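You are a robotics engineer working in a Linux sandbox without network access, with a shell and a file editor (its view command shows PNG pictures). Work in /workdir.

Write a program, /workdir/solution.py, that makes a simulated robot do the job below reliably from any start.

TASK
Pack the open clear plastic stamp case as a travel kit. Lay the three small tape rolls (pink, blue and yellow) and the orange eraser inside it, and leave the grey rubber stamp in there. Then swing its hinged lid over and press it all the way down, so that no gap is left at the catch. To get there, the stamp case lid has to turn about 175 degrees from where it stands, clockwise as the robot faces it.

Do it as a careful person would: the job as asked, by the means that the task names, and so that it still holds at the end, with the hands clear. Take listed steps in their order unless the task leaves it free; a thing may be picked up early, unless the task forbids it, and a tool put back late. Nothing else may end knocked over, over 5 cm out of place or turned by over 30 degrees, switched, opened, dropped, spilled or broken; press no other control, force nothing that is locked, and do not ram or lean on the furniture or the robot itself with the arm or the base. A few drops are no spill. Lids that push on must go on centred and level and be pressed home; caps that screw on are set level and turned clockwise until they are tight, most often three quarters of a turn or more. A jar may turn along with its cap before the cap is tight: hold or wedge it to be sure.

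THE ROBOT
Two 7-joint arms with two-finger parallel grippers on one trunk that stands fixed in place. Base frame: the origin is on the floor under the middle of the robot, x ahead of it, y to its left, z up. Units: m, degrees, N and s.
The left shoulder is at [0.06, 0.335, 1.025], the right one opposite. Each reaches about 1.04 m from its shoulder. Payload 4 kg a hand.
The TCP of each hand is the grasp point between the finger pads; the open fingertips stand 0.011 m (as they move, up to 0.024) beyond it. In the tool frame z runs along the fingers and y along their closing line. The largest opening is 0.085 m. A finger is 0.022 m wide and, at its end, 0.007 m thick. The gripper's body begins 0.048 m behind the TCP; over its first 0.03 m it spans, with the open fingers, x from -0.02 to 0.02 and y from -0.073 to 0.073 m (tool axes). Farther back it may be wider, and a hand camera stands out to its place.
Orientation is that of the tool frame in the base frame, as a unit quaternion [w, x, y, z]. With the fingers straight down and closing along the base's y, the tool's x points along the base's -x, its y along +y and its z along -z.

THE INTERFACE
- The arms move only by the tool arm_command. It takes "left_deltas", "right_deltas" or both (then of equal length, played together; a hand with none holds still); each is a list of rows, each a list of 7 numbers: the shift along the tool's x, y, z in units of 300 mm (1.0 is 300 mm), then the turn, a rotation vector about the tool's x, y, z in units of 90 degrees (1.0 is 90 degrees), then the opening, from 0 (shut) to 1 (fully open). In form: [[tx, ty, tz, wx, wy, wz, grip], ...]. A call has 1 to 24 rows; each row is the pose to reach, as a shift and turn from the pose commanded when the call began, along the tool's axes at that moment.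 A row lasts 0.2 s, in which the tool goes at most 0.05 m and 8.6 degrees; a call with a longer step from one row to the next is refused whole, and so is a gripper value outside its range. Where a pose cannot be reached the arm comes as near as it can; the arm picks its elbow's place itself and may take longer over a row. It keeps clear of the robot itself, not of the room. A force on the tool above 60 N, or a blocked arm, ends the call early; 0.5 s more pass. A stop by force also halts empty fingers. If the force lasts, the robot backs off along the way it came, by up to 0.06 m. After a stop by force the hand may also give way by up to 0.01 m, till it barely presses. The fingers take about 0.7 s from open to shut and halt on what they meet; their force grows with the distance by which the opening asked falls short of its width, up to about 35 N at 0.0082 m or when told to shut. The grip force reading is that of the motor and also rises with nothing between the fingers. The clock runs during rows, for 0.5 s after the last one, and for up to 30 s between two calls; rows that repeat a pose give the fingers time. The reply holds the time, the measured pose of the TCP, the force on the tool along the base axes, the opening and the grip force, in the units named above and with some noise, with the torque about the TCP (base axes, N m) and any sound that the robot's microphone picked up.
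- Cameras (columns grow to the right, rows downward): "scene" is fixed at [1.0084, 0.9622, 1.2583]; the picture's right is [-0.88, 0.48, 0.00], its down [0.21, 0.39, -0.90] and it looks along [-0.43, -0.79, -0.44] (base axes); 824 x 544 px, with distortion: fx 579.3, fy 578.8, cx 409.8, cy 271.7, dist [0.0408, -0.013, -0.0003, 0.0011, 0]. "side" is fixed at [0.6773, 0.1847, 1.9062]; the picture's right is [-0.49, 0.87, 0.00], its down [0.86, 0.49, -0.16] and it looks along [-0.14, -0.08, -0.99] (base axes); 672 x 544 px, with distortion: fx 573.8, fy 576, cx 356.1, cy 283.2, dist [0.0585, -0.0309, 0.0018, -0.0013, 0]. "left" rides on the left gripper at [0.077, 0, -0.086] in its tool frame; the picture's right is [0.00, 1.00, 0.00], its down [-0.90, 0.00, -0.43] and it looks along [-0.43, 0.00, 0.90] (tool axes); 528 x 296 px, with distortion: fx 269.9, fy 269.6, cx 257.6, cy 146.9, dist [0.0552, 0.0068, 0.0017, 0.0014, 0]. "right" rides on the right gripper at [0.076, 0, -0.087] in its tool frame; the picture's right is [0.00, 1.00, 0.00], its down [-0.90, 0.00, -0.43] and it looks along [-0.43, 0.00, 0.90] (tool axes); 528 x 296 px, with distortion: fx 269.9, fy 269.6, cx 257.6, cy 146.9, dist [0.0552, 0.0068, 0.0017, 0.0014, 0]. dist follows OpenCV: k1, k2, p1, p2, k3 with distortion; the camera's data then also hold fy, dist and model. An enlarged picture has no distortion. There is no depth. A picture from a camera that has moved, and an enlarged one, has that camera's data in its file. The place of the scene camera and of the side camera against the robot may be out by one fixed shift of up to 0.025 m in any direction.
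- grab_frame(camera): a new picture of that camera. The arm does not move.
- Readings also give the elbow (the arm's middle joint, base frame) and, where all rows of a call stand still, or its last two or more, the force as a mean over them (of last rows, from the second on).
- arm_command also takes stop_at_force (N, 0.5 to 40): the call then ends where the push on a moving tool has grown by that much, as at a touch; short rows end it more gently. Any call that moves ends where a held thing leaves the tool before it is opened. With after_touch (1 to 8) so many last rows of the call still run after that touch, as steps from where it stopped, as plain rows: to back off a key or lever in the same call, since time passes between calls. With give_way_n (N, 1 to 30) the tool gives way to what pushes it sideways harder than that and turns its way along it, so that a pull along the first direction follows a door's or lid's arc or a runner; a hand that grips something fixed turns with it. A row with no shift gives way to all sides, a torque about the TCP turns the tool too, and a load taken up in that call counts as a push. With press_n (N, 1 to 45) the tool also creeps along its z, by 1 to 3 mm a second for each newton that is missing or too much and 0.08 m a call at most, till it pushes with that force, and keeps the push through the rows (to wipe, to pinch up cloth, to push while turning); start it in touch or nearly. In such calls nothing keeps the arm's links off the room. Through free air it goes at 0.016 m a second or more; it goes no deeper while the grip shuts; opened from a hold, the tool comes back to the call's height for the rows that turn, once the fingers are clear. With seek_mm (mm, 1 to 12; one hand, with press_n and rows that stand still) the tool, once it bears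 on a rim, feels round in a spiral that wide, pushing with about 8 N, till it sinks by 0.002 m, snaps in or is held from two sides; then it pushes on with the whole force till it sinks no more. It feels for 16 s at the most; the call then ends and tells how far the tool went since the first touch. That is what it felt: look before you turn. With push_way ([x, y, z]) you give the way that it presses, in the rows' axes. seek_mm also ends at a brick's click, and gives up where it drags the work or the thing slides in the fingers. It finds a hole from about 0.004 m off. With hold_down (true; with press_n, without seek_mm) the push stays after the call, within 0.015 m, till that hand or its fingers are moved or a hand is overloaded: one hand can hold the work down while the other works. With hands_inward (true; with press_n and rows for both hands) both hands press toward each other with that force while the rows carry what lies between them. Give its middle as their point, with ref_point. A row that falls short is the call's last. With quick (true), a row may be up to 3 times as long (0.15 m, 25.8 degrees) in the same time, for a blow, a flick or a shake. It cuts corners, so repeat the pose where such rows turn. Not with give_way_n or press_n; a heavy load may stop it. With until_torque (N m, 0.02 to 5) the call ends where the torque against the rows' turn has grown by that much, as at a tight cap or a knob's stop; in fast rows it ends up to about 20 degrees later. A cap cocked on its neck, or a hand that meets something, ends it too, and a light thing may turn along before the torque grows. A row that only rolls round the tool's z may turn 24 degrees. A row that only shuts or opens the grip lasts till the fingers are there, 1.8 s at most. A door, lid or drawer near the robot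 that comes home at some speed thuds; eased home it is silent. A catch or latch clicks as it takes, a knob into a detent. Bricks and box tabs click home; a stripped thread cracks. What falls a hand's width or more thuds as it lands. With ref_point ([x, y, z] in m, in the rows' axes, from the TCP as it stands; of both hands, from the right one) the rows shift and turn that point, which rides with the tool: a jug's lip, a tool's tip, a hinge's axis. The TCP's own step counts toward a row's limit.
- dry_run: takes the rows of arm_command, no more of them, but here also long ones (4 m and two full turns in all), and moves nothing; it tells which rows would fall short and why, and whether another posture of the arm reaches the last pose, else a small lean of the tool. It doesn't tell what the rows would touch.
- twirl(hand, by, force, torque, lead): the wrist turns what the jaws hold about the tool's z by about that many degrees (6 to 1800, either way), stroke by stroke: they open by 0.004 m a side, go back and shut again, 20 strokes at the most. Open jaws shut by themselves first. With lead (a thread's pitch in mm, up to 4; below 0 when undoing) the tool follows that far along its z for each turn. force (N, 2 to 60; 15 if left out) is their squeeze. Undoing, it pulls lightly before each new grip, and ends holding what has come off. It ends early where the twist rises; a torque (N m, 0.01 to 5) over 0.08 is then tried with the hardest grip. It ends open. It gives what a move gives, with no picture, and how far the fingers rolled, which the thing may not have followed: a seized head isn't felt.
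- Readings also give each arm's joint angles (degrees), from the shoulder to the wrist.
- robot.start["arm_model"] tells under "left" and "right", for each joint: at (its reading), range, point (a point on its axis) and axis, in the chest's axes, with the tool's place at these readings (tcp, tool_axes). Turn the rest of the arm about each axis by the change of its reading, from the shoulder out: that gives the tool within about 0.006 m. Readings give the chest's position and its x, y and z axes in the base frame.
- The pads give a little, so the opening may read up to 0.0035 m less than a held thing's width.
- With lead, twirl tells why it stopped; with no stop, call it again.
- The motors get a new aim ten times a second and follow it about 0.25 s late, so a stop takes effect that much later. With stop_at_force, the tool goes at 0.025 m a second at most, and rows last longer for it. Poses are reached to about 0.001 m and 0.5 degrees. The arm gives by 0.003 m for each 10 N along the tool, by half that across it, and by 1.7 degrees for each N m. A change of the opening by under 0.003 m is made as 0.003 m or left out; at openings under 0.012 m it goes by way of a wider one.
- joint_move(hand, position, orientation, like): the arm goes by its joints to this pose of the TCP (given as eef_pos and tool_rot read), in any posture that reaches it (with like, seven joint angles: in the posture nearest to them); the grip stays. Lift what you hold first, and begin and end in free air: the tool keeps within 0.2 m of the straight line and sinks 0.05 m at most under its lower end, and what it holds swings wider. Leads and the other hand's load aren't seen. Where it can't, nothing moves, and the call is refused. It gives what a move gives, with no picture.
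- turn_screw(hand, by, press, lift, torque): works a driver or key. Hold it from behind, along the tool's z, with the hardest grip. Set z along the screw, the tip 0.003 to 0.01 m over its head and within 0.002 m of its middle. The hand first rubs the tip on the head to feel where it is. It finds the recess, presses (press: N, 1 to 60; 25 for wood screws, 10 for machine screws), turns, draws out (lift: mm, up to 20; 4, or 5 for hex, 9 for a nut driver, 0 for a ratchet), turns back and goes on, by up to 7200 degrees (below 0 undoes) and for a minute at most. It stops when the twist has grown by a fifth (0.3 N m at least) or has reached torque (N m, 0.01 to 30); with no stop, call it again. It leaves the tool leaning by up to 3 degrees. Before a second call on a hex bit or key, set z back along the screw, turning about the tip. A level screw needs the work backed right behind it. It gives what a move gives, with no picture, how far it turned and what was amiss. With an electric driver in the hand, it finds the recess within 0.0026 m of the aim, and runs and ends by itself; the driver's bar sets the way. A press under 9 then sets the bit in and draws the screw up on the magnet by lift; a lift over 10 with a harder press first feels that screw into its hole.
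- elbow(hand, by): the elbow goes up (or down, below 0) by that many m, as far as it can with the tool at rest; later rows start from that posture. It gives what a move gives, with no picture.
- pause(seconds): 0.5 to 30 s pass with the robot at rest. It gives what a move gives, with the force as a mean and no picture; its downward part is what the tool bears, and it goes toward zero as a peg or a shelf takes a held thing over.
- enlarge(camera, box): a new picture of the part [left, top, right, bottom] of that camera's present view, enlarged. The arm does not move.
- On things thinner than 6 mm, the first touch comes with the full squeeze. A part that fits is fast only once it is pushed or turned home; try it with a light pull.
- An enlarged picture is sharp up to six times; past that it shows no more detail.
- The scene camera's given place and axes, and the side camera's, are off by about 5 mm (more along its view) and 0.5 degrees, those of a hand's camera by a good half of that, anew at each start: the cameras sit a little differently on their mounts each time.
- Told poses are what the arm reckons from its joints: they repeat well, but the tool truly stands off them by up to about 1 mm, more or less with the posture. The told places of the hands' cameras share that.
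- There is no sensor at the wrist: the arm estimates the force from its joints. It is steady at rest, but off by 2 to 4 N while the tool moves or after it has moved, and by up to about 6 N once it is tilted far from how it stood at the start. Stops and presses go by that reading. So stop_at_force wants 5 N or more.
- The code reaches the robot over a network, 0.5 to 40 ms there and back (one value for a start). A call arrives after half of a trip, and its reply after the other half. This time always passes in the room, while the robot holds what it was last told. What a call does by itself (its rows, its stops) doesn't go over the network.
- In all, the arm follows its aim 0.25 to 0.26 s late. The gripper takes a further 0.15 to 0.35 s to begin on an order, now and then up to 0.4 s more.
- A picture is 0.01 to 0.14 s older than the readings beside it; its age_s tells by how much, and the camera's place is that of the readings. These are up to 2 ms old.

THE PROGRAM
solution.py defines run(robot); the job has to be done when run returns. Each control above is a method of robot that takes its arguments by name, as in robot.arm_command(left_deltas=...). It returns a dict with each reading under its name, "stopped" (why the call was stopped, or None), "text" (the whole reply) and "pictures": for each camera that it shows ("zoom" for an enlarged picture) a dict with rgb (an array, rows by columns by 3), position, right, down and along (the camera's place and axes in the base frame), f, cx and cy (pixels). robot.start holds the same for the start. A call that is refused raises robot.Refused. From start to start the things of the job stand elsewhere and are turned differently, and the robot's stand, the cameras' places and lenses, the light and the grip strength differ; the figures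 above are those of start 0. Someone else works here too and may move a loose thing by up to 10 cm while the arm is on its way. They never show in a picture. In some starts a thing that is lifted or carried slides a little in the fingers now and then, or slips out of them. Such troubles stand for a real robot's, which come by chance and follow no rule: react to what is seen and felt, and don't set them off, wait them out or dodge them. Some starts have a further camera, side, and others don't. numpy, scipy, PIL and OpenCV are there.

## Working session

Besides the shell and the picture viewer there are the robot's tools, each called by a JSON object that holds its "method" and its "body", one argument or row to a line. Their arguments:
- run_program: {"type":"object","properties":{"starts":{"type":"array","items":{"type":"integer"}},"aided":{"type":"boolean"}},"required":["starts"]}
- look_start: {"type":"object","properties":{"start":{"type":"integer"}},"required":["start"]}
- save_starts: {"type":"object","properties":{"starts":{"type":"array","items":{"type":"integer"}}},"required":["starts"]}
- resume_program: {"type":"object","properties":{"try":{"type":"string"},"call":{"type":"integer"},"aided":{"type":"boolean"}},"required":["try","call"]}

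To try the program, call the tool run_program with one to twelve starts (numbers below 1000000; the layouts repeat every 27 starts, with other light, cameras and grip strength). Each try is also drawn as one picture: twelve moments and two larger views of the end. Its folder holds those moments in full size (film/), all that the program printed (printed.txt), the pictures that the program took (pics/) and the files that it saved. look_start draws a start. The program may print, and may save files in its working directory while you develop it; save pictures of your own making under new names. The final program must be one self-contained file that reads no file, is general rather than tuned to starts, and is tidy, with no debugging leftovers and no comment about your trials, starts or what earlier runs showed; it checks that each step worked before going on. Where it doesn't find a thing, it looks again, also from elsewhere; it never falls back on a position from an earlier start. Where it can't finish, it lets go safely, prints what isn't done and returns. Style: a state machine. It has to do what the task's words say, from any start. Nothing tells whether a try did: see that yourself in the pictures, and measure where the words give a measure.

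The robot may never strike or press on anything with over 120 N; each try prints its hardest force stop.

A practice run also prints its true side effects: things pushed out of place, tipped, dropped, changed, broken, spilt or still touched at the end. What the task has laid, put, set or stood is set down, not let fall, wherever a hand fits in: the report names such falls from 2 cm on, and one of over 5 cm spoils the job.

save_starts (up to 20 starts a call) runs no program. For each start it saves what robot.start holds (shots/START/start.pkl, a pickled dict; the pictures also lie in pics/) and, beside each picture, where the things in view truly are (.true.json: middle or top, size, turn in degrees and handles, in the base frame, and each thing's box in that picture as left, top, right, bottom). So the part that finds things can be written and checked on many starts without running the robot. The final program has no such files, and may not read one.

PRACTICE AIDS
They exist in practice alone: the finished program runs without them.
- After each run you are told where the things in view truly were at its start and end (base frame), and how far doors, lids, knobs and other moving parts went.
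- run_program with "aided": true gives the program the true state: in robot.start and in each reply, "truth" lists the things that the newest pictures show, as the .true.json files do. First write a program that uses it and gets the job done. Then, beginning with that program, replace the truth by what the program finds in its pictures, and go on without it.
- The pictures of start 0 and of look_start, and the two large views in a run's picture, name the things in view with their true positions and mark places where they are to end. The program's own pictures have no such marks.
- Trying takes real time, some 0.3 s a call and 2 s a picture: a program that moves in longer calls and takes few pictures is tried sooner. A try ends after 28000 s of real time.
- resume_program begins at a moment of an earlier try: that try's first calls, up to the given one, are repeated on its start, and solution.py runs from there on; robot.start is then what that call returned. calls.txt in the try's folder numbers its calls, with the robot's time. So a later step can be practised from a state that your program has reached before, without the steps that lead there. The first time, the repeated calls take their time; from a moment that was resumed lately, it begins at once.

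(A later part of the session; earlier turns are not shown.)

```bash
cd /workdir; ls -la . src dev runs; cat src/10_geometry.py
```

```text
.:
total 52
drwxr-xr-x  8 agent agent  4096 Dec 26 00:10 .
drwxr-xr-x 22 root  root   4096 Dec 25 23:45 ..
drwxr-xr-x  2 agent agent  4096 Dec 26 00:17 dev
drwxr-xr-x  2 agent agent  4096 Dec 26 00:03 pics
drwxr-xr-x 14 agent agent  4096 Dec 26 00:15 runs
drwxr-xr-x 42 agent agent  4096 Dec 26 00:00 shots
-rw-r--r--  1 agent agent 14896 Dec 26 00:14 solution.py
drwxr-xr-x  2 agent agent  4096 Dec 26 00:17 src
drwxr-xr-x  3 agent agent  4096 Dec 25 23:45 start0
-rw-r--r--  1 agent agent   731 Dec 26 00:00 summ.py

dev:
total 40
drwxr-xr-x 2 agent agent 4096 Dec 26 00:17 .
drwxr-xr-x 8 agent agent 4096 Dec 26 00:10 ..
-rw-r--r-- 1 agent agent 2193 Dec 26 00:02 base0.py
-rw-r--r-- 1 agent agent  809 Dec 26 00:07 data.py
-rw-r--r-- 1 agent agent  509 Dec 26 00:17 lib.py
-rw-r--r-- 1 agent agent 1154 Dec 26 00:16 t_col.py
-rw-r--r-- 1 agent agent  543 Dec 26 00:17 t_items.py
-rw-r--r-- 1 agent agent  963 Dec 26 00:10 t_swing.py
-rw-r--r-- 1 agent agent 2233 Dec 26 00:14 x_collect.py
-rw-r--r-- 1 agent agent 2374 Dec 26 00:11 x_lid.py

runs:
total 56
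drwxr-xr-x 14 agent agent 4096 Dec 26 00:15 .
drwxr-xr-x  8 agent agent 4096 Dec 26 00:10 ..
drwxr-xr-x  4 agent agent 4096 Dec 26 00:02 003_start0
drwxr-xr-x  4 agent agent 4096 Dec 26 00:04 004_start0
drwxr-xr-x  4 agent agent 4096 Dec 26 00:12 005_start2
drwxr-xr-x  4 agent agent 4096 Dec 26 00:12 005_start5
drwxr-xr-x  4 agent agent 4096 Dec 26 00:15 006_start17
drwxr-xr-x  4 agent agent 4096 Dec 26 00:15 006_start20
drwxr-xr-x  4 agent agent 4096 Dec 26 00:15 006_start24
drwxr-xr-x  4 agent agent 4096 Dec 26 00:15 006_start25
drwxr-xr-x  4 agent agent 4096 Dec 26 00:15 006_start26
drwxr-xr-x  4 agent agent 4096 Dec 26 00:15 006_start3
drwxr-xr-x  4 agent agent 4096 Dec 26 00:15 006_start6
drwxr-xr-x  4 agent agent 4096 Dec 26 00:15 006_start8

src:
total 48
drwxr-xr-x 2 agent agent  4096 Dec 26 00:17 .
drwxr-xr-x 8 agent agent  4096 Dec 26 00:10 ..
-rw-r--r-- 1 agent agent  7097 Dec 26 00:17 10_geometry.py
-rw-r--r-- 1 agent agent  7216 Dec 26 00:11 20_arm.py
-rw-r--r-- 1 agent agent 14204 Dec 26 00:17 30_vision.py
-rw-r--r-- 1 agent agent  4548 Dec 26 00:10 45_lidplan.py
"""Pack three tape rolls and an eraser into a clear stamp case, then shut and latch its lid."""
from dataclasses import dataclass, field, replace
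from itertools import product

import cv2
import numpy as np
from scipy import ndimage, optimize
from scipy.spatial.transform import Rotation

# Lengths are in metres and angles in radians; joint angles are in degrees, as the robot tells them.
deg = np.radians
UP = np.array([0.0, 0.0, 1.0])

# The things of the job. The case's axes: u from hinge to catch, v along the hinge, z up from its foot.
CASE_U, CASE_V = 0.0925, 0.100            # half sizes
CASE_RIM, CASE_FLOOR, CASE_WALL = 0.020, 0.004, 0.003
LID_HINGE, LID_LENGTH, LID_OPEN = 0.021, 0.185, deg(175)
ROLL_RADIUS, ROLL_BORE, ROLL_HEIGHT = 0.022, 0.0135, 0.015
ERASER_LENGTH, ERASER_WIDTH, ERASER_HEIGHT = 0.062, 0.022, 0.012
STAMP_LENGTH, STAMP_WIDTH, STAMP_HEIGHT = 0.072, 0.041, 0.003

# The robot.
FULL_GAP = 0.085
PAD_HALF_WIDTH, PAD_THICKNESS = 0.011, 0.008
CAMERA_IN_TOOL = np.array([0.077, 0.0, -0.086])
CAMERA_PITCH = deg(25.5)                  # tilted by this much, a tool's camera looks straight down


# ---------------------------------------------------------------- geometry

def heading(angle):
    return np.array([np.cos(angle), np.sin(angle), 0.0])


def bearing(vector):
    return float(np.arctan2(vector[1], vector[0]))


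def wrap(angle, period=2 * np.pi):
    return (angle + period / 2) % period - period / 2


def turn_matrix(vector):
    return cv2.Rodrigues(np.asarray(vector, float))[0]


def turn_vector(matrix):
    return Rotation.from_matrix(matrix).as_rotvec()


def tool_axes(azimuth, tilt):
    """Fingers leaning by tilt from straight down toward azimuth, closing line level, camera on top."""
    ahead = heading(azimuth)
    z = np.sin(tilt) * ahead - np.cos(tilt) * UP
    x = np.cos(tilt) * ahead + np.sin(tilt) * UP
    return np.column_stack([x, np.cross(z, x), z])


def box_distance(points, low, high):
    """Signed distance from points to an axis-aligned box."""
    out = np.maximum(np.asarray(low) - points, points - np.asarray(high))
    return np.linalg.norm(np.maximum(out, 0), axis=-1) + np.minimum(out.max(axis=-1), 0)


@dataclass
class Pose:
    """A pose of the TCP; gap is the opening to ask for there, or None to keep it."""
    at: np.ndarray
    axes: np.ndarray
    gap: float = None

    def shifted(self, by):
        return Pose(self.at + by, self.axes, self.gap)

    def to_base(self, points):
        return self.at + points @ self.axes.T


def between(start, end, step, turn):
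    """Poses after start up to end, at most step and turn apart."""
    spin = turn_vector(start.axes.T @ end.axes)
    count = int(np.ceil(max(np.linalg.norm(end.at - start.at) / step, np.linalg.norm(spin) / turn, 1e-6)))
    return [Pose(start.at + (end.at - start.at) * t, start.axes @ turn_matrix(spin * t), end.gap)
            for t in np.arange(1, count + 1) / count]


def tip_length(gap):
    """How far the fingertips stand beyond the TCP; they swing forward on their links as they close."""
    link = 0.0572
    return 0.011 + link * (np.sqrt(1 - (gap / (2 * link) - 0.103) ** 2) - 0.768)


def hand_points(gap):
    """Points on the skin of fingers, links, palm and camera, in the tool frame."""
    tip, half = tip_length(gap), gap / 2
    finger = []
    for back in np.arange(0, 0.052, 0.004):
        thick = np.interp(back, [0, 0.015, 0.03, 0.05], [PAD_THICKNESS, 0.010, 0.019, 0.031])
        wide = PAD_HALF_WIDTH if back < 0.036 else 0.0195
        finger += [(x, half + y, tip - back) for x in (-wide, 0, wide) for y in (0, thick)]
    finger += [(x, y, -0.075) for x in (-0.02, 0.02) for y in (0.02, 0.045, 0.07)]
    finger = np.array(finger)
    ring = np.arange(0, 2 * np.pi, np.pi / 6)
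    body = [(radius * np.cos(a), radius * np.sin(a), z) for a in ring
            for radius, z in ((0.02, -0.05), (0.04, -0.085), (0.043, -0.13), (0.048, -0.17))]
    camera = CAMERA_IN_TOOL + np.array(list(product((-0.025, 0.025), repeat=3)))
    return np.vstack([finger, finger * [1, -1, 1], body, camera])


@dataclass
class Case:
    """The case: middle of its foot, bearing from hinge to catch, and its lid's angle from shut."""
    at: np.ndarray
    yaw: float
    lid: float = LID_OPEN

    @property
    def axes(self):
        return turn_matrix(UP * self.yaw)

    def to_base(self, points):
        return self.at + np.asarray(points) @ self.axes.T

    def to_own(self, points):
        return (np.asarray(points) - self.at) @ self.axes

    def lid_frame(self, angle=None):
        """The lid as a pose: x from the hinge to the free edge, y along the hinge, z out of its outer face."""
        angle = self.lid if angle is None else angle
        return Pose(self.to_base([-CASE_U, 0, LID_HINGE]), self.axes @ turn_matrix([0, -angle, 0]))

    def wall_distance(self, points):
        own = self.to_own(points)
        ring = np.abs(box_distance(own[..., :2], [-CASE_U, -CASE_V], [CASE_U, CASE_V]) + CASE_WALL / 2)
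        return box_distance(np.stack([ring, own[..., 2]], -1), [-1, -1], [CASE_WALL / 2, CASE_RIM])

    def lid_distance(self, points):
        frame = self.lid_frame()
        own = (points - frame.at) @ frame.axes
        plate = box_distance(own, [0, -CASE_V, -0.001], [LID_LENGTH, CASE_V, 0.002])
        catch = box_distance(own, [LID_LENGTH - 0.002, -0.018, -0.008], [LID_LENGTH + 0.004, 0.018, 0.002])
        return np.minimum(plate, catch)


@dataclass
class Thing:
    """A roll, the eraser or the stamp: middle of its foot, bearing of its long side, and how well it was seen."""
    name: str
    at: np.ndarray
    yaw: float = 0.0
    match: float = 0.0
    seen_height: float = 0.0              # height of its foot as its size in the picture suggests

    @property
    def round(self):
        return self.name.endswith("roll")

    @property
    def size(self):
        if self.round:
            return np.array([2 * ROLL_RADIUS, 2 * ROLL_RADIUS, ROLL_HEIGHT])
        if self.name == "eraser":
            return np.array([ERASER_LENGTH, ERASER_WIDTH, ERASER_HEIGHT])
        return np.array([STAMP_LENGTH, STAMP_WIDTH, STAMP_HEIGHT])

    def to_base(self, points):
        return self.at + np.asarray(points) @ turn_matrix(UP * self.yaw).T

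    def skin(self):
        """Points round its lower and upper edge."""
        length, width, height = self.size
        if self.round:
            rim = [ROLL_RADIUS * heading(a)[:2] for a in np.arange(0, 2 * np.pi, np.pi / 12)]
        else:
            rim = list(product(np.linspace(-length / 2, length / 2, 7), (-width / 2, 0, width / 2)))
        return self.to_base([(x, y, z) for x, y in rim for z in (0, height)])

    def distance(self, points):
        own = (points - self.at) @ turn_matrix(UP * self.yaw)
        length, width, height = self.size
        if self.round:
            own = np.stack([np.linalg.norm(own[..., :2], axis=-1), own[..., 2]], -1)
            return box_distance(own, [-1, -1], [ROLL_RADIUS, height])
        return box_distance(own, [-length / 2, -width / 2, -1], [length / 2, width / 2, height])
```

```bash
cd /workdir; cat src/20_arm.py src/45_lidplan.py
```

```text
# ---------------------------------------------------------------- one arm

class Setback(Exception):
    """A step did not work out; the job goes on from a fresh look."""


class Arm:
    """Kinematics and motion of one arm, in the base frame."""
    EASY = np.array([0.0, 30, 0, 80, 0, 50, 0])
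    CENTRING = np.array([0.2, 0.2, 1.0, 0, 0.5, 0, 0.5])

    def __init__(self, robot, hand):
        self.robot, self.hand = robot, hand
        model = robot.start["arm_model"][hand]
        chest, chest_axes = np.array(robot.start["chest position"]), np.array(robot.start["chest axes"])
        self.model_joints, self.limits = np.array(model["at"]), np.array(model["range"])
        self.pivots = chest + np.array(model["point"]) @ chest_axes
        self.spindles = np.array(model["axis"]) @ chest_axes
        self.model_tool = Pose(chest + np.array(model["tcp"]) @ chest_axes,
                               (np.array(model["tool_axes"]) @ chest_axes).T)
        self.shoulder = self.pivots[1]
        self.hand_length = np.linalg.norm(self.model_tool.at - self.pivots[5])
        self.outward = np.sign(self.shoulder[1])
        self.read(robot.start)
        self.aim = replace(self.pose, gap=min(self.gap, FULL_GAP))

    def read(self, reply):
        w, x, y, z = reply[self.hand + "_tool_rot"]
        self.pose = Pose(np.array(reply[self.hand + "_eef_pos"]), Rotation.from_quat([x, y, z, w]).as_matrix())
        self.gap = reply[self.hand + "_finger_gap"]
        self.force = np.array(reply[self.hand + "_force"])
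        self.joints = np.array(reply[self.hand + "_joint angles"])
        self.text = reply["text"]

    def stretch(self, at, fingers):
        """Distance from shoulder to wrist for a TCP place and finger direction."""
        return np.linalg.norm(at - self.hand_length * fingers - self.shoulder, axis=-1)

    def azimuth(self, point):
        return bearing(point - self.shoulder)

    def forward(self, joints):
        """Tool pose, Jacobian and joint places at these joint angles."""
        axes, shift, pivots, spindles = np.eye(3), np.zeros(3), [], []
        for pivot, spindle, change in zip(self.pivots, self.spindles, deg(joints - self.model_joints)):
            pivots.append(axes @ pivot + shift)
            spindles.append(axes @ spindle)
            turn = turn_matrix(spindle * change)
            shift, axes = shift + axes @ (pivot - turn @ pivot), axes @ turn
        tool = Pose(axes @ self.model_tool.at + shift, axes @ self.model_tool.axes)
        pivots, spindles = np.array(pivots), np.array(spindles)
        return tool, np.vstack([np.cross(spindles, tool.at - pivots).T, spindles.T]), pivots

    def solve(self, pose, joints, rounds):
        """Joint angles near the given ones that reach the pose, or None."""
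        for left in range(rounds + 6, 0, -1):
            tool, jacobian, _ = self.forward(joints)
            miss = np.concatenate([pose.at - tool.at, turn_vector(pose.axes @ tool.axes.T)])
            inverse = jacobian.T @ np.linalg.inv(jacobian @ jacobian.T + 2e-4 * np.eye(6))
            change = inverse @ miss
            if left > 6:
                change += (np.eye(7) - inverse @ jacobian) @ (0.2 * self.CENTRING * deg(self.EASY - joints))
            change *= min(1, 0.4 / (np.abs(change).max() + 1e-9))
            joints = np.clip(joints + np.degrees(change), *self.limits.T)
        return joints if np.linalg.norm(miss[:3]) < 0.002 and np.linalg.norm(miss[3:]) < 0.01 else None

    def postures(self, poses):
        """Elbow-up postures at the first pose, those best suited to follow the other poses first."""
        path = [pose for start, end in zip(poses, poses[1:]) for pose in between(start, end, 0.08, deg(20))]
        swing = np.degrees(self.azimuth(poses[0].at)) * np.sign(self.spindles[0][2])
        found = []
        for roll, bend in ((0, 50), (0, -40), (80, 50), (-80, 50)):
            first = self.solve(poses[0], np.array([swing, 30, 0, 80, roll, bend, 0.0]), 30)
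            if first is None or self.forward(first)[2][3, 2] < self.shoulder[2]:
                continue
            if any(np.abs(first - other).max() < 25 for _, other in found):
                continue
            track = [first]
            while len(track) <= len(path) and (joints := self.solve(path[len(track) - 1], track[-1], 1)) is not None:
                track.append(joints)
            track = np.array(track)
            room = np.minimum(track - self.limits[:, 0], self.limits[:, 1] - track).min()
            unfinished = len(track) <= len(path)
            found.append((np.abs(track[:, [2, 4, 6]]).mean() - 2 * min(room, 25) + 100 * unfinished, first))
        return [joints for _, joints in sorted(found, key=lambda entry: entry[0])]

    def rows(self, poses):
        rows, gap = [], self.aim.gap
        for pose in poses:
            gap = gap if pose.gap is None else pose.gap
            shift = self.aim.axes.T @ (pose.at - self.aim.at) / 0.3
            turn = turn_vector(self.aim.axes.T @ pose.axes) / (np.pi / 2)
            rows.append([*map(float, shift), *map(float, turn), float(np.clip(gap / FULL_GAP, 0, 1))])
        return {self.hand + "_deltas": rows}

    def can_follow(self, poses):
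        picks = np.unique(np.linspace(0, len(poses) - 1, 24).round().astype(int))
        return "fall short" not in self.robot.dry_run(**self.rows([poses[i] for i in picks]))["text"]

    def move(self, *poses, step=0.04, turn=deg(7), **options):
        """Go through the poses in straight lines; tell why the move was stopped, or None."""
        path = []
        for pose in poses:
            path += between(path[-1] if path else self.aim, pose, step, turn)
        for first in range(0, len(path), 24):
            part = path[first:first + 24]
            rows = self.rows(part)
            reply = self.robot.arm_command(**rows, **options)
            self.read(reply)
            gap = rows[self.hand + "_deltas"][-1][6] * FULL_GAP
            astray = reply["stopped"] or np.linalg.norm(self.pose.at - part[-1].at) > 0.004
            self.aim = replace(self.pose if astray else part[-1], gap=gap)
            if reply["stopped"]:
                return reply["stopped"]
            if np.linalg.norm(self.pose.at - part[-1].at) > 0.015 and "press_n" not in options:
                return "the pose was not reached"
        return None

    def set_gap(self, gap):
        return self.move(replace(self.aim, gap=gap))

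    def rest(self, seconds=0.5):
        self.read(self.robot.pause(seconds=seconds))

    def swing_to(self, pose, posture):
        """Go by the joints through free air; tell whether the robot took the move."""
        x, y, z, w = map(float, Rotation.from_matrix(pose.axes).as_quat())
        try:
            reply = self.robot.joint_move(hand=self.hand, position=[float(c) for c in pose.at],
                                          orientation=[w, x, y, z], like=[float(q) for q in posture])
        except self.robot.Refused:
            return False
        self.read(reply)
        arrived = not reply["stopped"] and np.linalg.norm(self.pose.at - pose.at) < 0.004
        self.aim = replace(pose if arrived else self.pose, gap=self.aim.gap)
        return arrived


# ---------------------------------------------------------------- planning the lid's swing

@dataclass
class Swing:
    """A way to carry the lid over with one of its side edges lying loosely between the fingers.

    The hinge is free and the case is light, so the fingers follow the edge's own arc: the lid rests on
    the outer finger up to the top and on the inner finger from there down. Along the arc the fingers
    have a skew (within the lid's plane, toward the hinge) and a slope (out of that plane).
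    """
    arm: Arm
    case: Case
    side: int
    radius: float
    skew: np.ndarray = None
    slope: np.ndarray = None
    cost: float = 0.0

    ANGLES = deg(np.linspace(175, 5, 18))
    END_SLOPE = deg(31)
    WIDE, NARROW = 0.052, 0.024

    def frames(self, angles, skew, slope):
        """TCP places, finger directions, closing lines and gaps at these lid angles."""
        sin, cos = np.sin(angles)[:, None], np.cos(angles)[:, None]
        u, v, _ = self.case.axes.T
        along, outer = cos * u + sin * UP, cos * UP - sin * u
        inward = -self.side * np.cos(skew)[:, None] * v - np.sin(skew)[:, None] * along
        fingers = np.cos(slope)[:, None] * inward + np.sin(slope)[:, None] * outer
        closing = np.cos(slope)[:, None] * outer - np.sin(slope)[:, None] * inward
        gap = np.interp(angles, deg([40, 70, 110, 140]), [self.WIDE, self.NARROW, self.NARROW, self.WIDE])
        across = np.interp(angles, deg([80, 100]), [-1, 1]) * (gap / 2 - 0.001)
        depth = 0.025 - 0.007 * np.abs(np.sin(skew))
        edge = self.case.lid_frame().at + self.radius * along + self.side * CASE_V * v
        at = edge - across[:, None] * closing - (tip_length(gap) - depth)[:, None] * fingers
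        return at, fingers, closing, gap

    def fit(self):
        """Choose skew and slope so that the wrist stays in easy reach and well above the desk."""
        count = len(self.ANGLES)
        usual = -self.END_SLOPE * np.cos(self.ANGLES)
        ends = np.interp(np.arange(count), [0, 2, count - 3, count - 1], [1, 0, 0, 1])

        def strain(values):
            skew, slope = values[:count], values[count:]
            at, fingers, _, _ = self.frames(self.ANGLES, skew, slope)
            wrist, stretch = at - self.arm.hand_length * fingers, self.arm.stretch(at, fingers)
            return np.concatenate([
                skew / deg(60), ends * skew / deg(35), np.maximum(np.abs(skew) - deg(45), 0) / deg(5),
                (slope - usual) / deg(25), ends * (slope - usual) / deg(0.7),
                np.diff(skew) / deg(14), np.diff(slope - usual) / deg(8),
                np.maximum(stretch - 0.67, 0) / 0.025, np.maximum(stretch - 0.705, 0) / 0.003,
                np.maximum(0.36 - stretch, 0) / 0.03, np.maximum(0.30 - wrist[:, 0], 0) / 0.03,
                np.maximum(-0.05 - self.arm.outward * wrist[:, 1], 0) / 0.1,
                np.maximum(self.case.at[2] + 0.17 - wrist[:, 2], 0) / 0.02])

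        best = optimize.least_squares(strain, np.concatenate([np.zeros(count), usual]), ftol=1e-3, max_nfev=25)
        self.skew, self.slope, self.cost = best.x[:count], best.x[count:], best.cost
        return self

    def arc(self):
        """Poses from under the open lid to just above the rim."""
        angles = deg(np.arange(175, 4, -2.5))
        skew, slope = (np.interp(-angles, -self.ANGLES, values) for values in (self.skew, self.slope))
        poses = []
        for angle, at, fingers, closing, gap in zip(angles, *self.frames(angles, skew, slope)):
            closing = closing * np.sign(np.cross(closing, fingers) @ self.case.lid_frame(angle).axes[:, 0])
            pose = Pose(at, np.column_stack([np.cross(closing, fingers), closing, fingers]), gap)
            if angle < deg(30) and self.lowest(pose) < CASE_RIM + 0.004:
                poses.append(pose.shifted(UP * (CASE_RIM + 0.004 - self.lowest(pose))))
                break
            poses.append(pose)
        return [poses[0].shifted(UP * (0.006 - self.lowest(poses[0])))] + poses[1:]

    def lowest(self, pose):
        return pose.to_base(hand_points(pose.gap))[:, 2].min() - self.case.at[2]

    def paths(self):
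        """The way in under the edge, the arc, and the way out from under the lowered lid."""
        arc = self.arc()
        back = arc[0].shifted(-0.06 * arc[0].axes[:, 2])
        out = arc[-1].shifted(0.035 * self.side * self.case.axes[:, 1])
        away = out.shifted(-0.03 * out.axes[:, 2] + 0.07 * UP)
        return [back.shifted(0.10 * UP), back, arc[0]], arc[1:], [out, away]
```

```bash
cd /workdir; cat src/30_vision.py; cat dev/data.py dev/lib.py
```

```text
# ---------------------------------------------------------------- pictures

class View:
    """One picture with its camera model. Colours are logarithms, so that light and colour cast drop out."""

    def __init__(self, picture, hands=()):
        self.origin = np.array(picture["position"], float)
        self.axes = np.array([picture[name] for name in ("right", "down", "along")], float)
        self.focal = np.array([picture["f"], picture.get("fy", picture["f"])], float)
        self.centre = np.array([picture["cx"], picture["cy"]], float)
        self.lens = np.array(picture.get("dist", np.zeros(5)), float)
        self.log = np.log(cv2.GaussianBlur(np.asarray(picture["rgb"], np.float32), (0, 0), 0.7) + 4)
        self.size = np.array(self.log.shape[1::-1])
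        self.free = np.ones(self.log.shape[:2], np.float32)
        for pose, gap in hands:
            self.hide_hand(pose, gap)
        red, green, blue = np.moveaxis(self.log, -1, 0)
        tints = np.stack([red - green, green - blue, green])
        warm = (np.abs(tints[0] - 0.33) < 0.22) & (np.abs(tints[1] - 0.42) < 0.28) & (self.free > 0)
        wood = np.median(tints[:, warm], axis=1) if warm.mean() > 0.03 else np.array([0.33, 0.38, np.median(green)])
        self.redder, self.yellower, self.lighter = tints - wood[:, None, None].astype(np.float32)
        self.haze = blue - 0.6 * red      # the plastic's edges are bluer than wood and lighter than dark things
        self.blurred = {}

    def hide_hand(self, pose, gap):
        points = hand_points(gap)
        fingers = points[:, 2] > -0.08
        for part in (fingers & (points[:, 1] > 0), fingers & (points[:, 1] < 0), points[:, 2] < -0.045):
            corners = pose.to_base(points[part & (points[:, 0] < 0.05)])
            depth = (corners - self.origin) @ self.axes[2]
            pixels = self.project(corners[depth > 0.03])
            if len(pixels) > 2:
                hull = cv2.convexHull(np.clip(pixels, -3000, 3000).astype(np.int32))
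                cv2.fillConvexPoly(self.free, hull, 0)
                cv2.polylines(self.free, [hull], True, 0, 9)

    def project(self, points):
        own = (points - self.origin) @ self.axes.T
        flat = own[..., :2] / np.maximum(own[..., 2:], 1e-3)
        x, y = np.clip(flat[..., 0], -1.5, 1.5), np.clip(flat[..., 1], -1.5, 1.5)
        k1, k2, p1, p2, k3 = self.lens
        r2 = x * x + y * y
        radial = r2 * (k1 + r2 * (k2 + r2 * k3))
        bend = np.stack([x * radial + 2 * p1 * x * y + p2 * (r2 + 2 * x * x),
                         y * radial + p1 * (r2 + 2 * y * y) + 2 * p2 * x * y], -1)
        return (flat + bend) * self.focal + self.centre

    def onto_level(self, pixel, height):
        """Where the ray through a pixel meets that height, or None."""
        matrix = np.array([[self.focal[0], 0, self.centre[0]], [0, self.focal[1], self.centre[1]], [0, 0, 1]])
        ray = np.append(cv2.undistortPoints(np.array([[pixel]], float), matrix, self.lens)[0, 0], 1) @ self.axes
        return self.origin + ray * (height - self.origin[2]) / ray[2] if ray[2] < -0.05 else None

    @staticmethod
    def sample(image, pixels, outside=0.0):
        return ndimage.map_coordinates(image, [pixels[..., 1], pixels[..., 0]], order=1, cval=outside)

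    def shows(self, points):
        return self.sample(self.free, self.project(points)) > 0.99

    def hazy(self, blur):
        if blur not in self.blurred:
            self.blurred[blur] = cv2.GaussianBlur(self.haze, (0, 0), blur)
        return self.blurred[blur]

    def colour(self, name):
        """How far each pixel stands out from the desk's wood toward that thing's colour."""
        red, yellow = self.redder, self.yellower
        bounds = {"pink roll": (0.7 * red - 0.42 * yellow, -yellow, 1.5 * red + 0.1),
                  "blue roll": (0.6 * yellow - red, -red),
                  "yellow roll": (yellow - 1.7 * red, yellow),
                  "eraser": (1.3 * red - 0.25 * yellow, yellow + 0.3)}[name]
        strength = np.minimum.reduce([*bounds, self.lighter + 1.5])
        return cv2.GaussianBlur(strength, (0, 0), 0.8) * self.free


# ---------------------------------------------------------------- finding rolls and eraser

SLEEVE = (-0.029, 0.012)                  # the orange sleeve along the eraser, whose white end lies toward +x


def coloured_part(thing):
    if thing.round:
        return thing.skin()
    return thing.to_base(list(product(SLEEVE, (-ERASER_WIDTH / 2, ERASER_WIDTH / 2), (0, ERASER_HEIGHT))))


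def centroid(outline):
    moments = cv2.moments(outline)
    return np.array([moments["m10"], moments["m01"]]) / max(moments["m00"], 1e-6)


def lay_over(view, thing, outline):
    """Shift the thing on its level till its coloured part lies over the outline, and rate the overlap."""
    level = thing.at[2] + thing.size[2] / 2
    goal = view.onto_level(centroid(outline), level)
    for _ in range(3):
        own = cv2.convexHull(view.project(coloured_part(thing)).astype(np.float32))
        thing = replace(thing, at=thing.at + goal - view.onto_level(centroid(own), level))
    area, own_area = cv2.contourArea(outline), cv2.contourArea(own)
    scale = np.sqrt(area / own_area)
    stretch = np.clip(scale, 0.93, 1.1)
    own = (centroid(outline) + (own - centroid(own)) * stretch).astype(np.float32)
    shared = cv2.intersectConvexConvex(own, outline)[0]
    return replace(thing, match=shared / (area + own_area * stretch ** 2 - shared),
                   seen_height=thing.at[2] + (view.origin[2] - level) * (1 - 1 / scale))


def match_blob(view, name, outline, height, colour):
    """The roll or eraser that explains a blob best."""
    thing = Thing(name, view.onto_level(centroid(outline), height))
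    if thing.round:
        thing = lay_over(view, thing, outline)
        top = [0.5 * (ROLL_RADIUS + ROLL_BORE) * heading(a) + UP * ROLL_HEIGHT for a in np.arange(0, 6.2, 0.3)]
        filled = view.sample(colour, view.project(thing.to_base(top))).mean()
        return replace(thing, match=thing.match * min(1.0, filled + 0.15))
    for turns in (np.arange(0, 180, 15), np.arange(-10, 11, 2)):
        thing = max((lay_over(view, replace(thing, yaw=thing.yaw + deg(turn)), outline) for turn in turns),
                    key=lambda guess: guess.match)
    ends = [thing, lay_over(view, replace(thing, yaw=thing.yaw + np.pi), outline)]
    tip = [(x, y, ERASER_HEIGHT) for x in (SLEEVE[1] + 0.006, SLEEVE[1] + 0.012) for y in (-0.004, 0.004)]
    white = [view.sample(view.lighter - view.yellower, view.project(end.to_base(tip))).mean() for end in ends]
    thing = ends[int(np.argmax(white))]
    return replace(thing, match=thing.match * np.interp(max(white), [0.05, 0.3], [0.6, 1.0]))


def find_thing(view, name, height, near=None, within=1.3):
    """All places in the view where that thing may stand on this height, the likeliest first."""
    near = np.zeros(3) if near is None else near
    strength, found = view.colour(name), []
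    for level in (0.11, 0.18, 0.28, 0.42):
        colour = cv2.morphologyEx((strength > level).astype(np.uint8), cv2.MORPH_OPEN, np.ones((2, 2)))
        colour = np.where(cv2.dilate(colour, np.ones((3, 3))) & (strength > level), 1, 0).astype(np.uint8)
        for contour in cv2.findContours(colour, cv2.RETR_EXTERNAL, cv2.CHAIN_APPROX_SIMPLE)[0]:
            if len(contour) < 4 or cv2.contourArea(contour) < 12:
                continue
            corners = contour + np.array([[-0.35, -0.35], [0.35, -0.35], [0.35, 0.35], [-0.35, 0.35]])
            outline = cv2.convexHull(corners.reshape(-1, 2).astype(np.float32))
            place = view.onto_level(centroid(outline), height)
            if place is None or np.linalg.norm((place - near)[:2]) > within:
                continue
            sight = place - view.origin
            width = np.sqrt(cv2.contourArea(outline)) * (sight @ view.axes[2]) / view.focal[0]
            if 0.016 < width < 0.06 and sight[2] < -0.15 * np.linalg.norm(sight):
                found.append(match_blob(view, name, outline, height, colour.astype(np.float32)))
    distinct = []
    for thing in sorted(found, key=lambda guess: -guess.match):
        if all(np.linalg.norm(thing.at - other.at) > 0.03 for other in distinct):
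            distinct.append(thing)
    return distinct


# ---------------------------------------------------------------- finding the case

def edge_sections(ends, across, up, count):
    """Cross-sections (four corners each) along a straight bar, and the bar's direction at each."""
    start, end = np.array(ends, float)
    middles = start + np.linspace(0.06, 0.94, count)[:, None] * (end - start)
    corners = np.array([a * np.array(across) + b * np.array(up) for a in (-1, 1) for b in (-1, 1)])
    return middles[:, None] + corners, np.tile((end - start) / np.linalg.norm(end - start), (count, 1))


def bars(*edges):
    return [np.concatenate(part) for part in zip(*(edge_sections(*edge, 24) for edge in edges))]


_U, _V, _Z, _T = CASE_U - CASE_WALL / 2, CASE_V - CASE_WALL / 2, CASE_RIM / 2, CASE_WALL / 2
WALL_BARS = bars(*[(((s * _U, -_V, _Z), (s * _U, _V, _Z)), (_T, 0, 0), (0, 0, _Z)) for s in (-1, 1)],
                 *[(((-_U, s * _V, _Z), (_U, s * _V, _Z)), (0, _T, 0), (0, 0, _Z)) for s in (-1, 1)])
LID_BARS = bars(*[(((0.02, s * 0.099, 0), (LID_LENGTH, s * 0.099, 0)), (0, 0.001, 0), (0, 0, 0.001)) for s in (-1, 1)],
                (((LID_LENGTH - 0.001, -_V, 0), (LID_LENGTH - 0.001, _V, 0)), (0.001, 0, 0), (0, 0, 0.001)))


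def bar_response(view, frame, model, blur):
    """For each cross-section: how much it stands out on both of its sides (-1 to 1), and whether it is in view."""
    corners, directions = frame.to_base(model[0]), model[1] @ frame.axes.T
    pixels = view.project(corners)
    along = view.project(corners[:, 0] + 0.002 * directions) - pixels[:, 0]
    normal = along[:, ::-1] * [1, -1] / (np.linalg.norm(along, axis=1, keepdims=True) + 1e-9)
    middle = pixels.mean(axis=1)
    half = np.abs(np.einsum("ncd,nd->nc", pixels - middle[:, None], normal)).max(axis=1)
    reach = 0.8 + 1.2 * blur
    inside, outside = np.maximum(half - reach, 0), np.maximum(half, 0.6 * reach) + reach
    probes = middle[:, None] + np.stack([-outside, -inside, inside, outside], 1)[..., None] * normal[:, None]
    haze = view.sample(view.hazy(blur), probes)
    seen = view.sample(view.free, probes).min(axis=1) > 0.99
    steps = np.tanh((haze[:, 1:3] - haze[:, [0, 3]]) * (5 + 3 * blur))
    return seen * (0.5 * steps.mean(axis=1) + 0.5 * steps.min(axis=1)), seen


def wall_response(view, case, blur=0.7):
    return bar_response(view, Pose(case.at, case.axes), WALL_BARS, blur)


def mean_response(responses, least):
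    return sum(response.sum() for response, _ in responses) / max(sum(seen.sum() for _, seen in responses), least)


def wall_score(views, case, blur=0.7):
    return mean_response([wall_response(view, case, blur) for view in views], 60)


def lid_score(views, case):
    """How well the edges of the open lid show; a case that sits a little askew tips them up or down."""
    return max(mean_response([bar_response(view, case.lid_frame(LID_OPEN + deg(tip)), LID_BARS, 0.7)
                              for view in views], 30) for tip in (-1.5, 0, 1.5))


def refine_case(views, case, blurs=(3.0, 1.5, 0.7), free_height=False):
    """Shift and turn the case till its walls lie on those in the views."""
    for blur in blurs:
        def moved(change):
            return replace(case, at=case.at + [change[0], change[1], change[3] if free_height else 0],
                           yaw=case.yaw + change[2] / 0.1)
        seen = sum(wall_response(view, case, blur)[1].sum() for view in views) + 1

        def misfit(change):
            return -sum(wall_response(view, moved(change), blur)[0].sum() for view in views) / seen
        count = 4 if free_height else 3
        simplex = np.vstack([np.zeros(count), np.diag([1, 1, 1, 3][:count]) * 0.0015 * blur])
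        case = moved(optimize.minimize(misfit, simplex[0], method="Nelder-Mead", options=dict(
            initial_simplex=simplex, xatol=2e-4 * blur, fatol=1e-3, maxfev=200)).x)
    return case


def tray_peaks(view, height, around, span):
    """Places and turns at which a top-down map of the view holds a frame of the tray's size."""
    cell = 0.004
    steps = np.arange(-span, span, cell)
    grid = np.stack(np.broadcast_arrays(around[0] + steps, around[1] + steps[:, None], height + CASE_RIM / 2), -1)
    pixels = view.project(grid)
    haze = view.sample(view.hazy(1.0), pixels, float(np.median(view.haze)))
    ridges = np.clip(cv2.morphologyEx(haze, cv2.MORPH_TOPHAT, np.ones((9, 9))), 0, 0.2)
    seen = view.sample(view.free, pixels) > 0.99
    ridges = np.where(seen, ridges, np.median(ridges[seen]) if seen.any() else 0).astype(np.float32)
    offsets = np.arange(-42, 43) * cell
    patch = np.stack(np.broadcast_arrays(offsets, offsets[:, None]), -1)
    yaws, scores = deg(np.arange(0, 180, 4)), []
    for yaw in yaws:
        off_wall = box_distance(patch @ turn_matrix(UP * yaw)[:2, :2], [-_U, -_V], [_U, _V])
        narrow, wide = (np.exp(-0.5 * (off_wall / width) ** 2) for width in (0.005, 0.016))
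        scores.append(cv2.filter2D(ridges, -1, (narrow / narrow.sum() - wide / wide.sum()).astype(np.float32)))
    scores = np.array(scores)
    best = scores.max(axis=0)
    rows, columns = np.nonzero(best == ndimage.maximum_filter(best, 9))
    order = np.argsort(-best[rows, columns])[:4]
    return [Case(grid[r, c] - UP * CASE_RIM / 2, yaws[scores[:, r, c].argmax()])
            for r, c in zip(rows[order], columns[order])]


def find_tray(view, height, around, span, free_height=False):
    """The best fitting tray in the view; which of its ends has the hinge is left open."""
    guesses = [refine_case([view], replace(peak, yaw=peak.yaw + turn), (3.0, 1.5), free_height)
               for peak in tray_peaks(view, height, around, span) for turn in (0, np.pi / 2)]
    guesses = sorted(guesses, key=lambda case: -wall_score([view], case, 1.5))[:3]
    guesses = [refine_case([view], case, (0.7,), free_height) for case in guesses]
    return max(guesses, key=lambda case: wall_score([view], case))
import pickle, json, glob, numpy as np
def load(s):
    d=pickle.load(open(f'/workdir/shots/{s}/start.pkl','rb'))
    th={}; seen={}
    for f in glob.glob(f'/workdir/shots/{s}/pics/*.true.json'):
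        cam=f.split('_')[-1].split('.')[0]
        for t in json.load(open(f))['things']:
            k=(t['name'],tuple(t.get('centre',t.get('top')))); th[k]=t; seen.setdefault(k,[]).append(cam)
    T={'rolls':[t for t in th.values() if t['name'].startswith('washi')],
       'eraser':[t for t in th.values() if t['name']=='eraser'][0],
       'case':[t for t in th.values() if t['name']=='stamp case' and 'top' in t][0],
       'lid':[t for t in th.values() if t['name']=='stamp case lid'][0],'seen':seen}
    l=T['lid']; a=np.array(l['handles'][0])-l['pivot']; T['yaw']=np.arctan2(-a[1],-a[0])
    return d,T
import sys,time,glob,os,pickle; sys.path.insert(0,'/workdir/dev')
from data import *
exec(''.join(open(f).read() for f in sorted(glob.glob('/workdir/src/*.py'))))
def startview(d,cam):
    hands=[(Pose(np.array(d[h+'_eef_pos']),Rotation.from_quat(np.roll(d[h+'_tool_rot'],-1)).as_matrix()),0.085) for h in('left','right')]
    return View(d['pictures'][cam],hands)
def recview(v): return View(v['pic'],[(Pose(a,R),min(g,0.085)) for a,R,g in v['poses']])
NAMES=['pink roll','blue roll','yellow roll','eraser']
```

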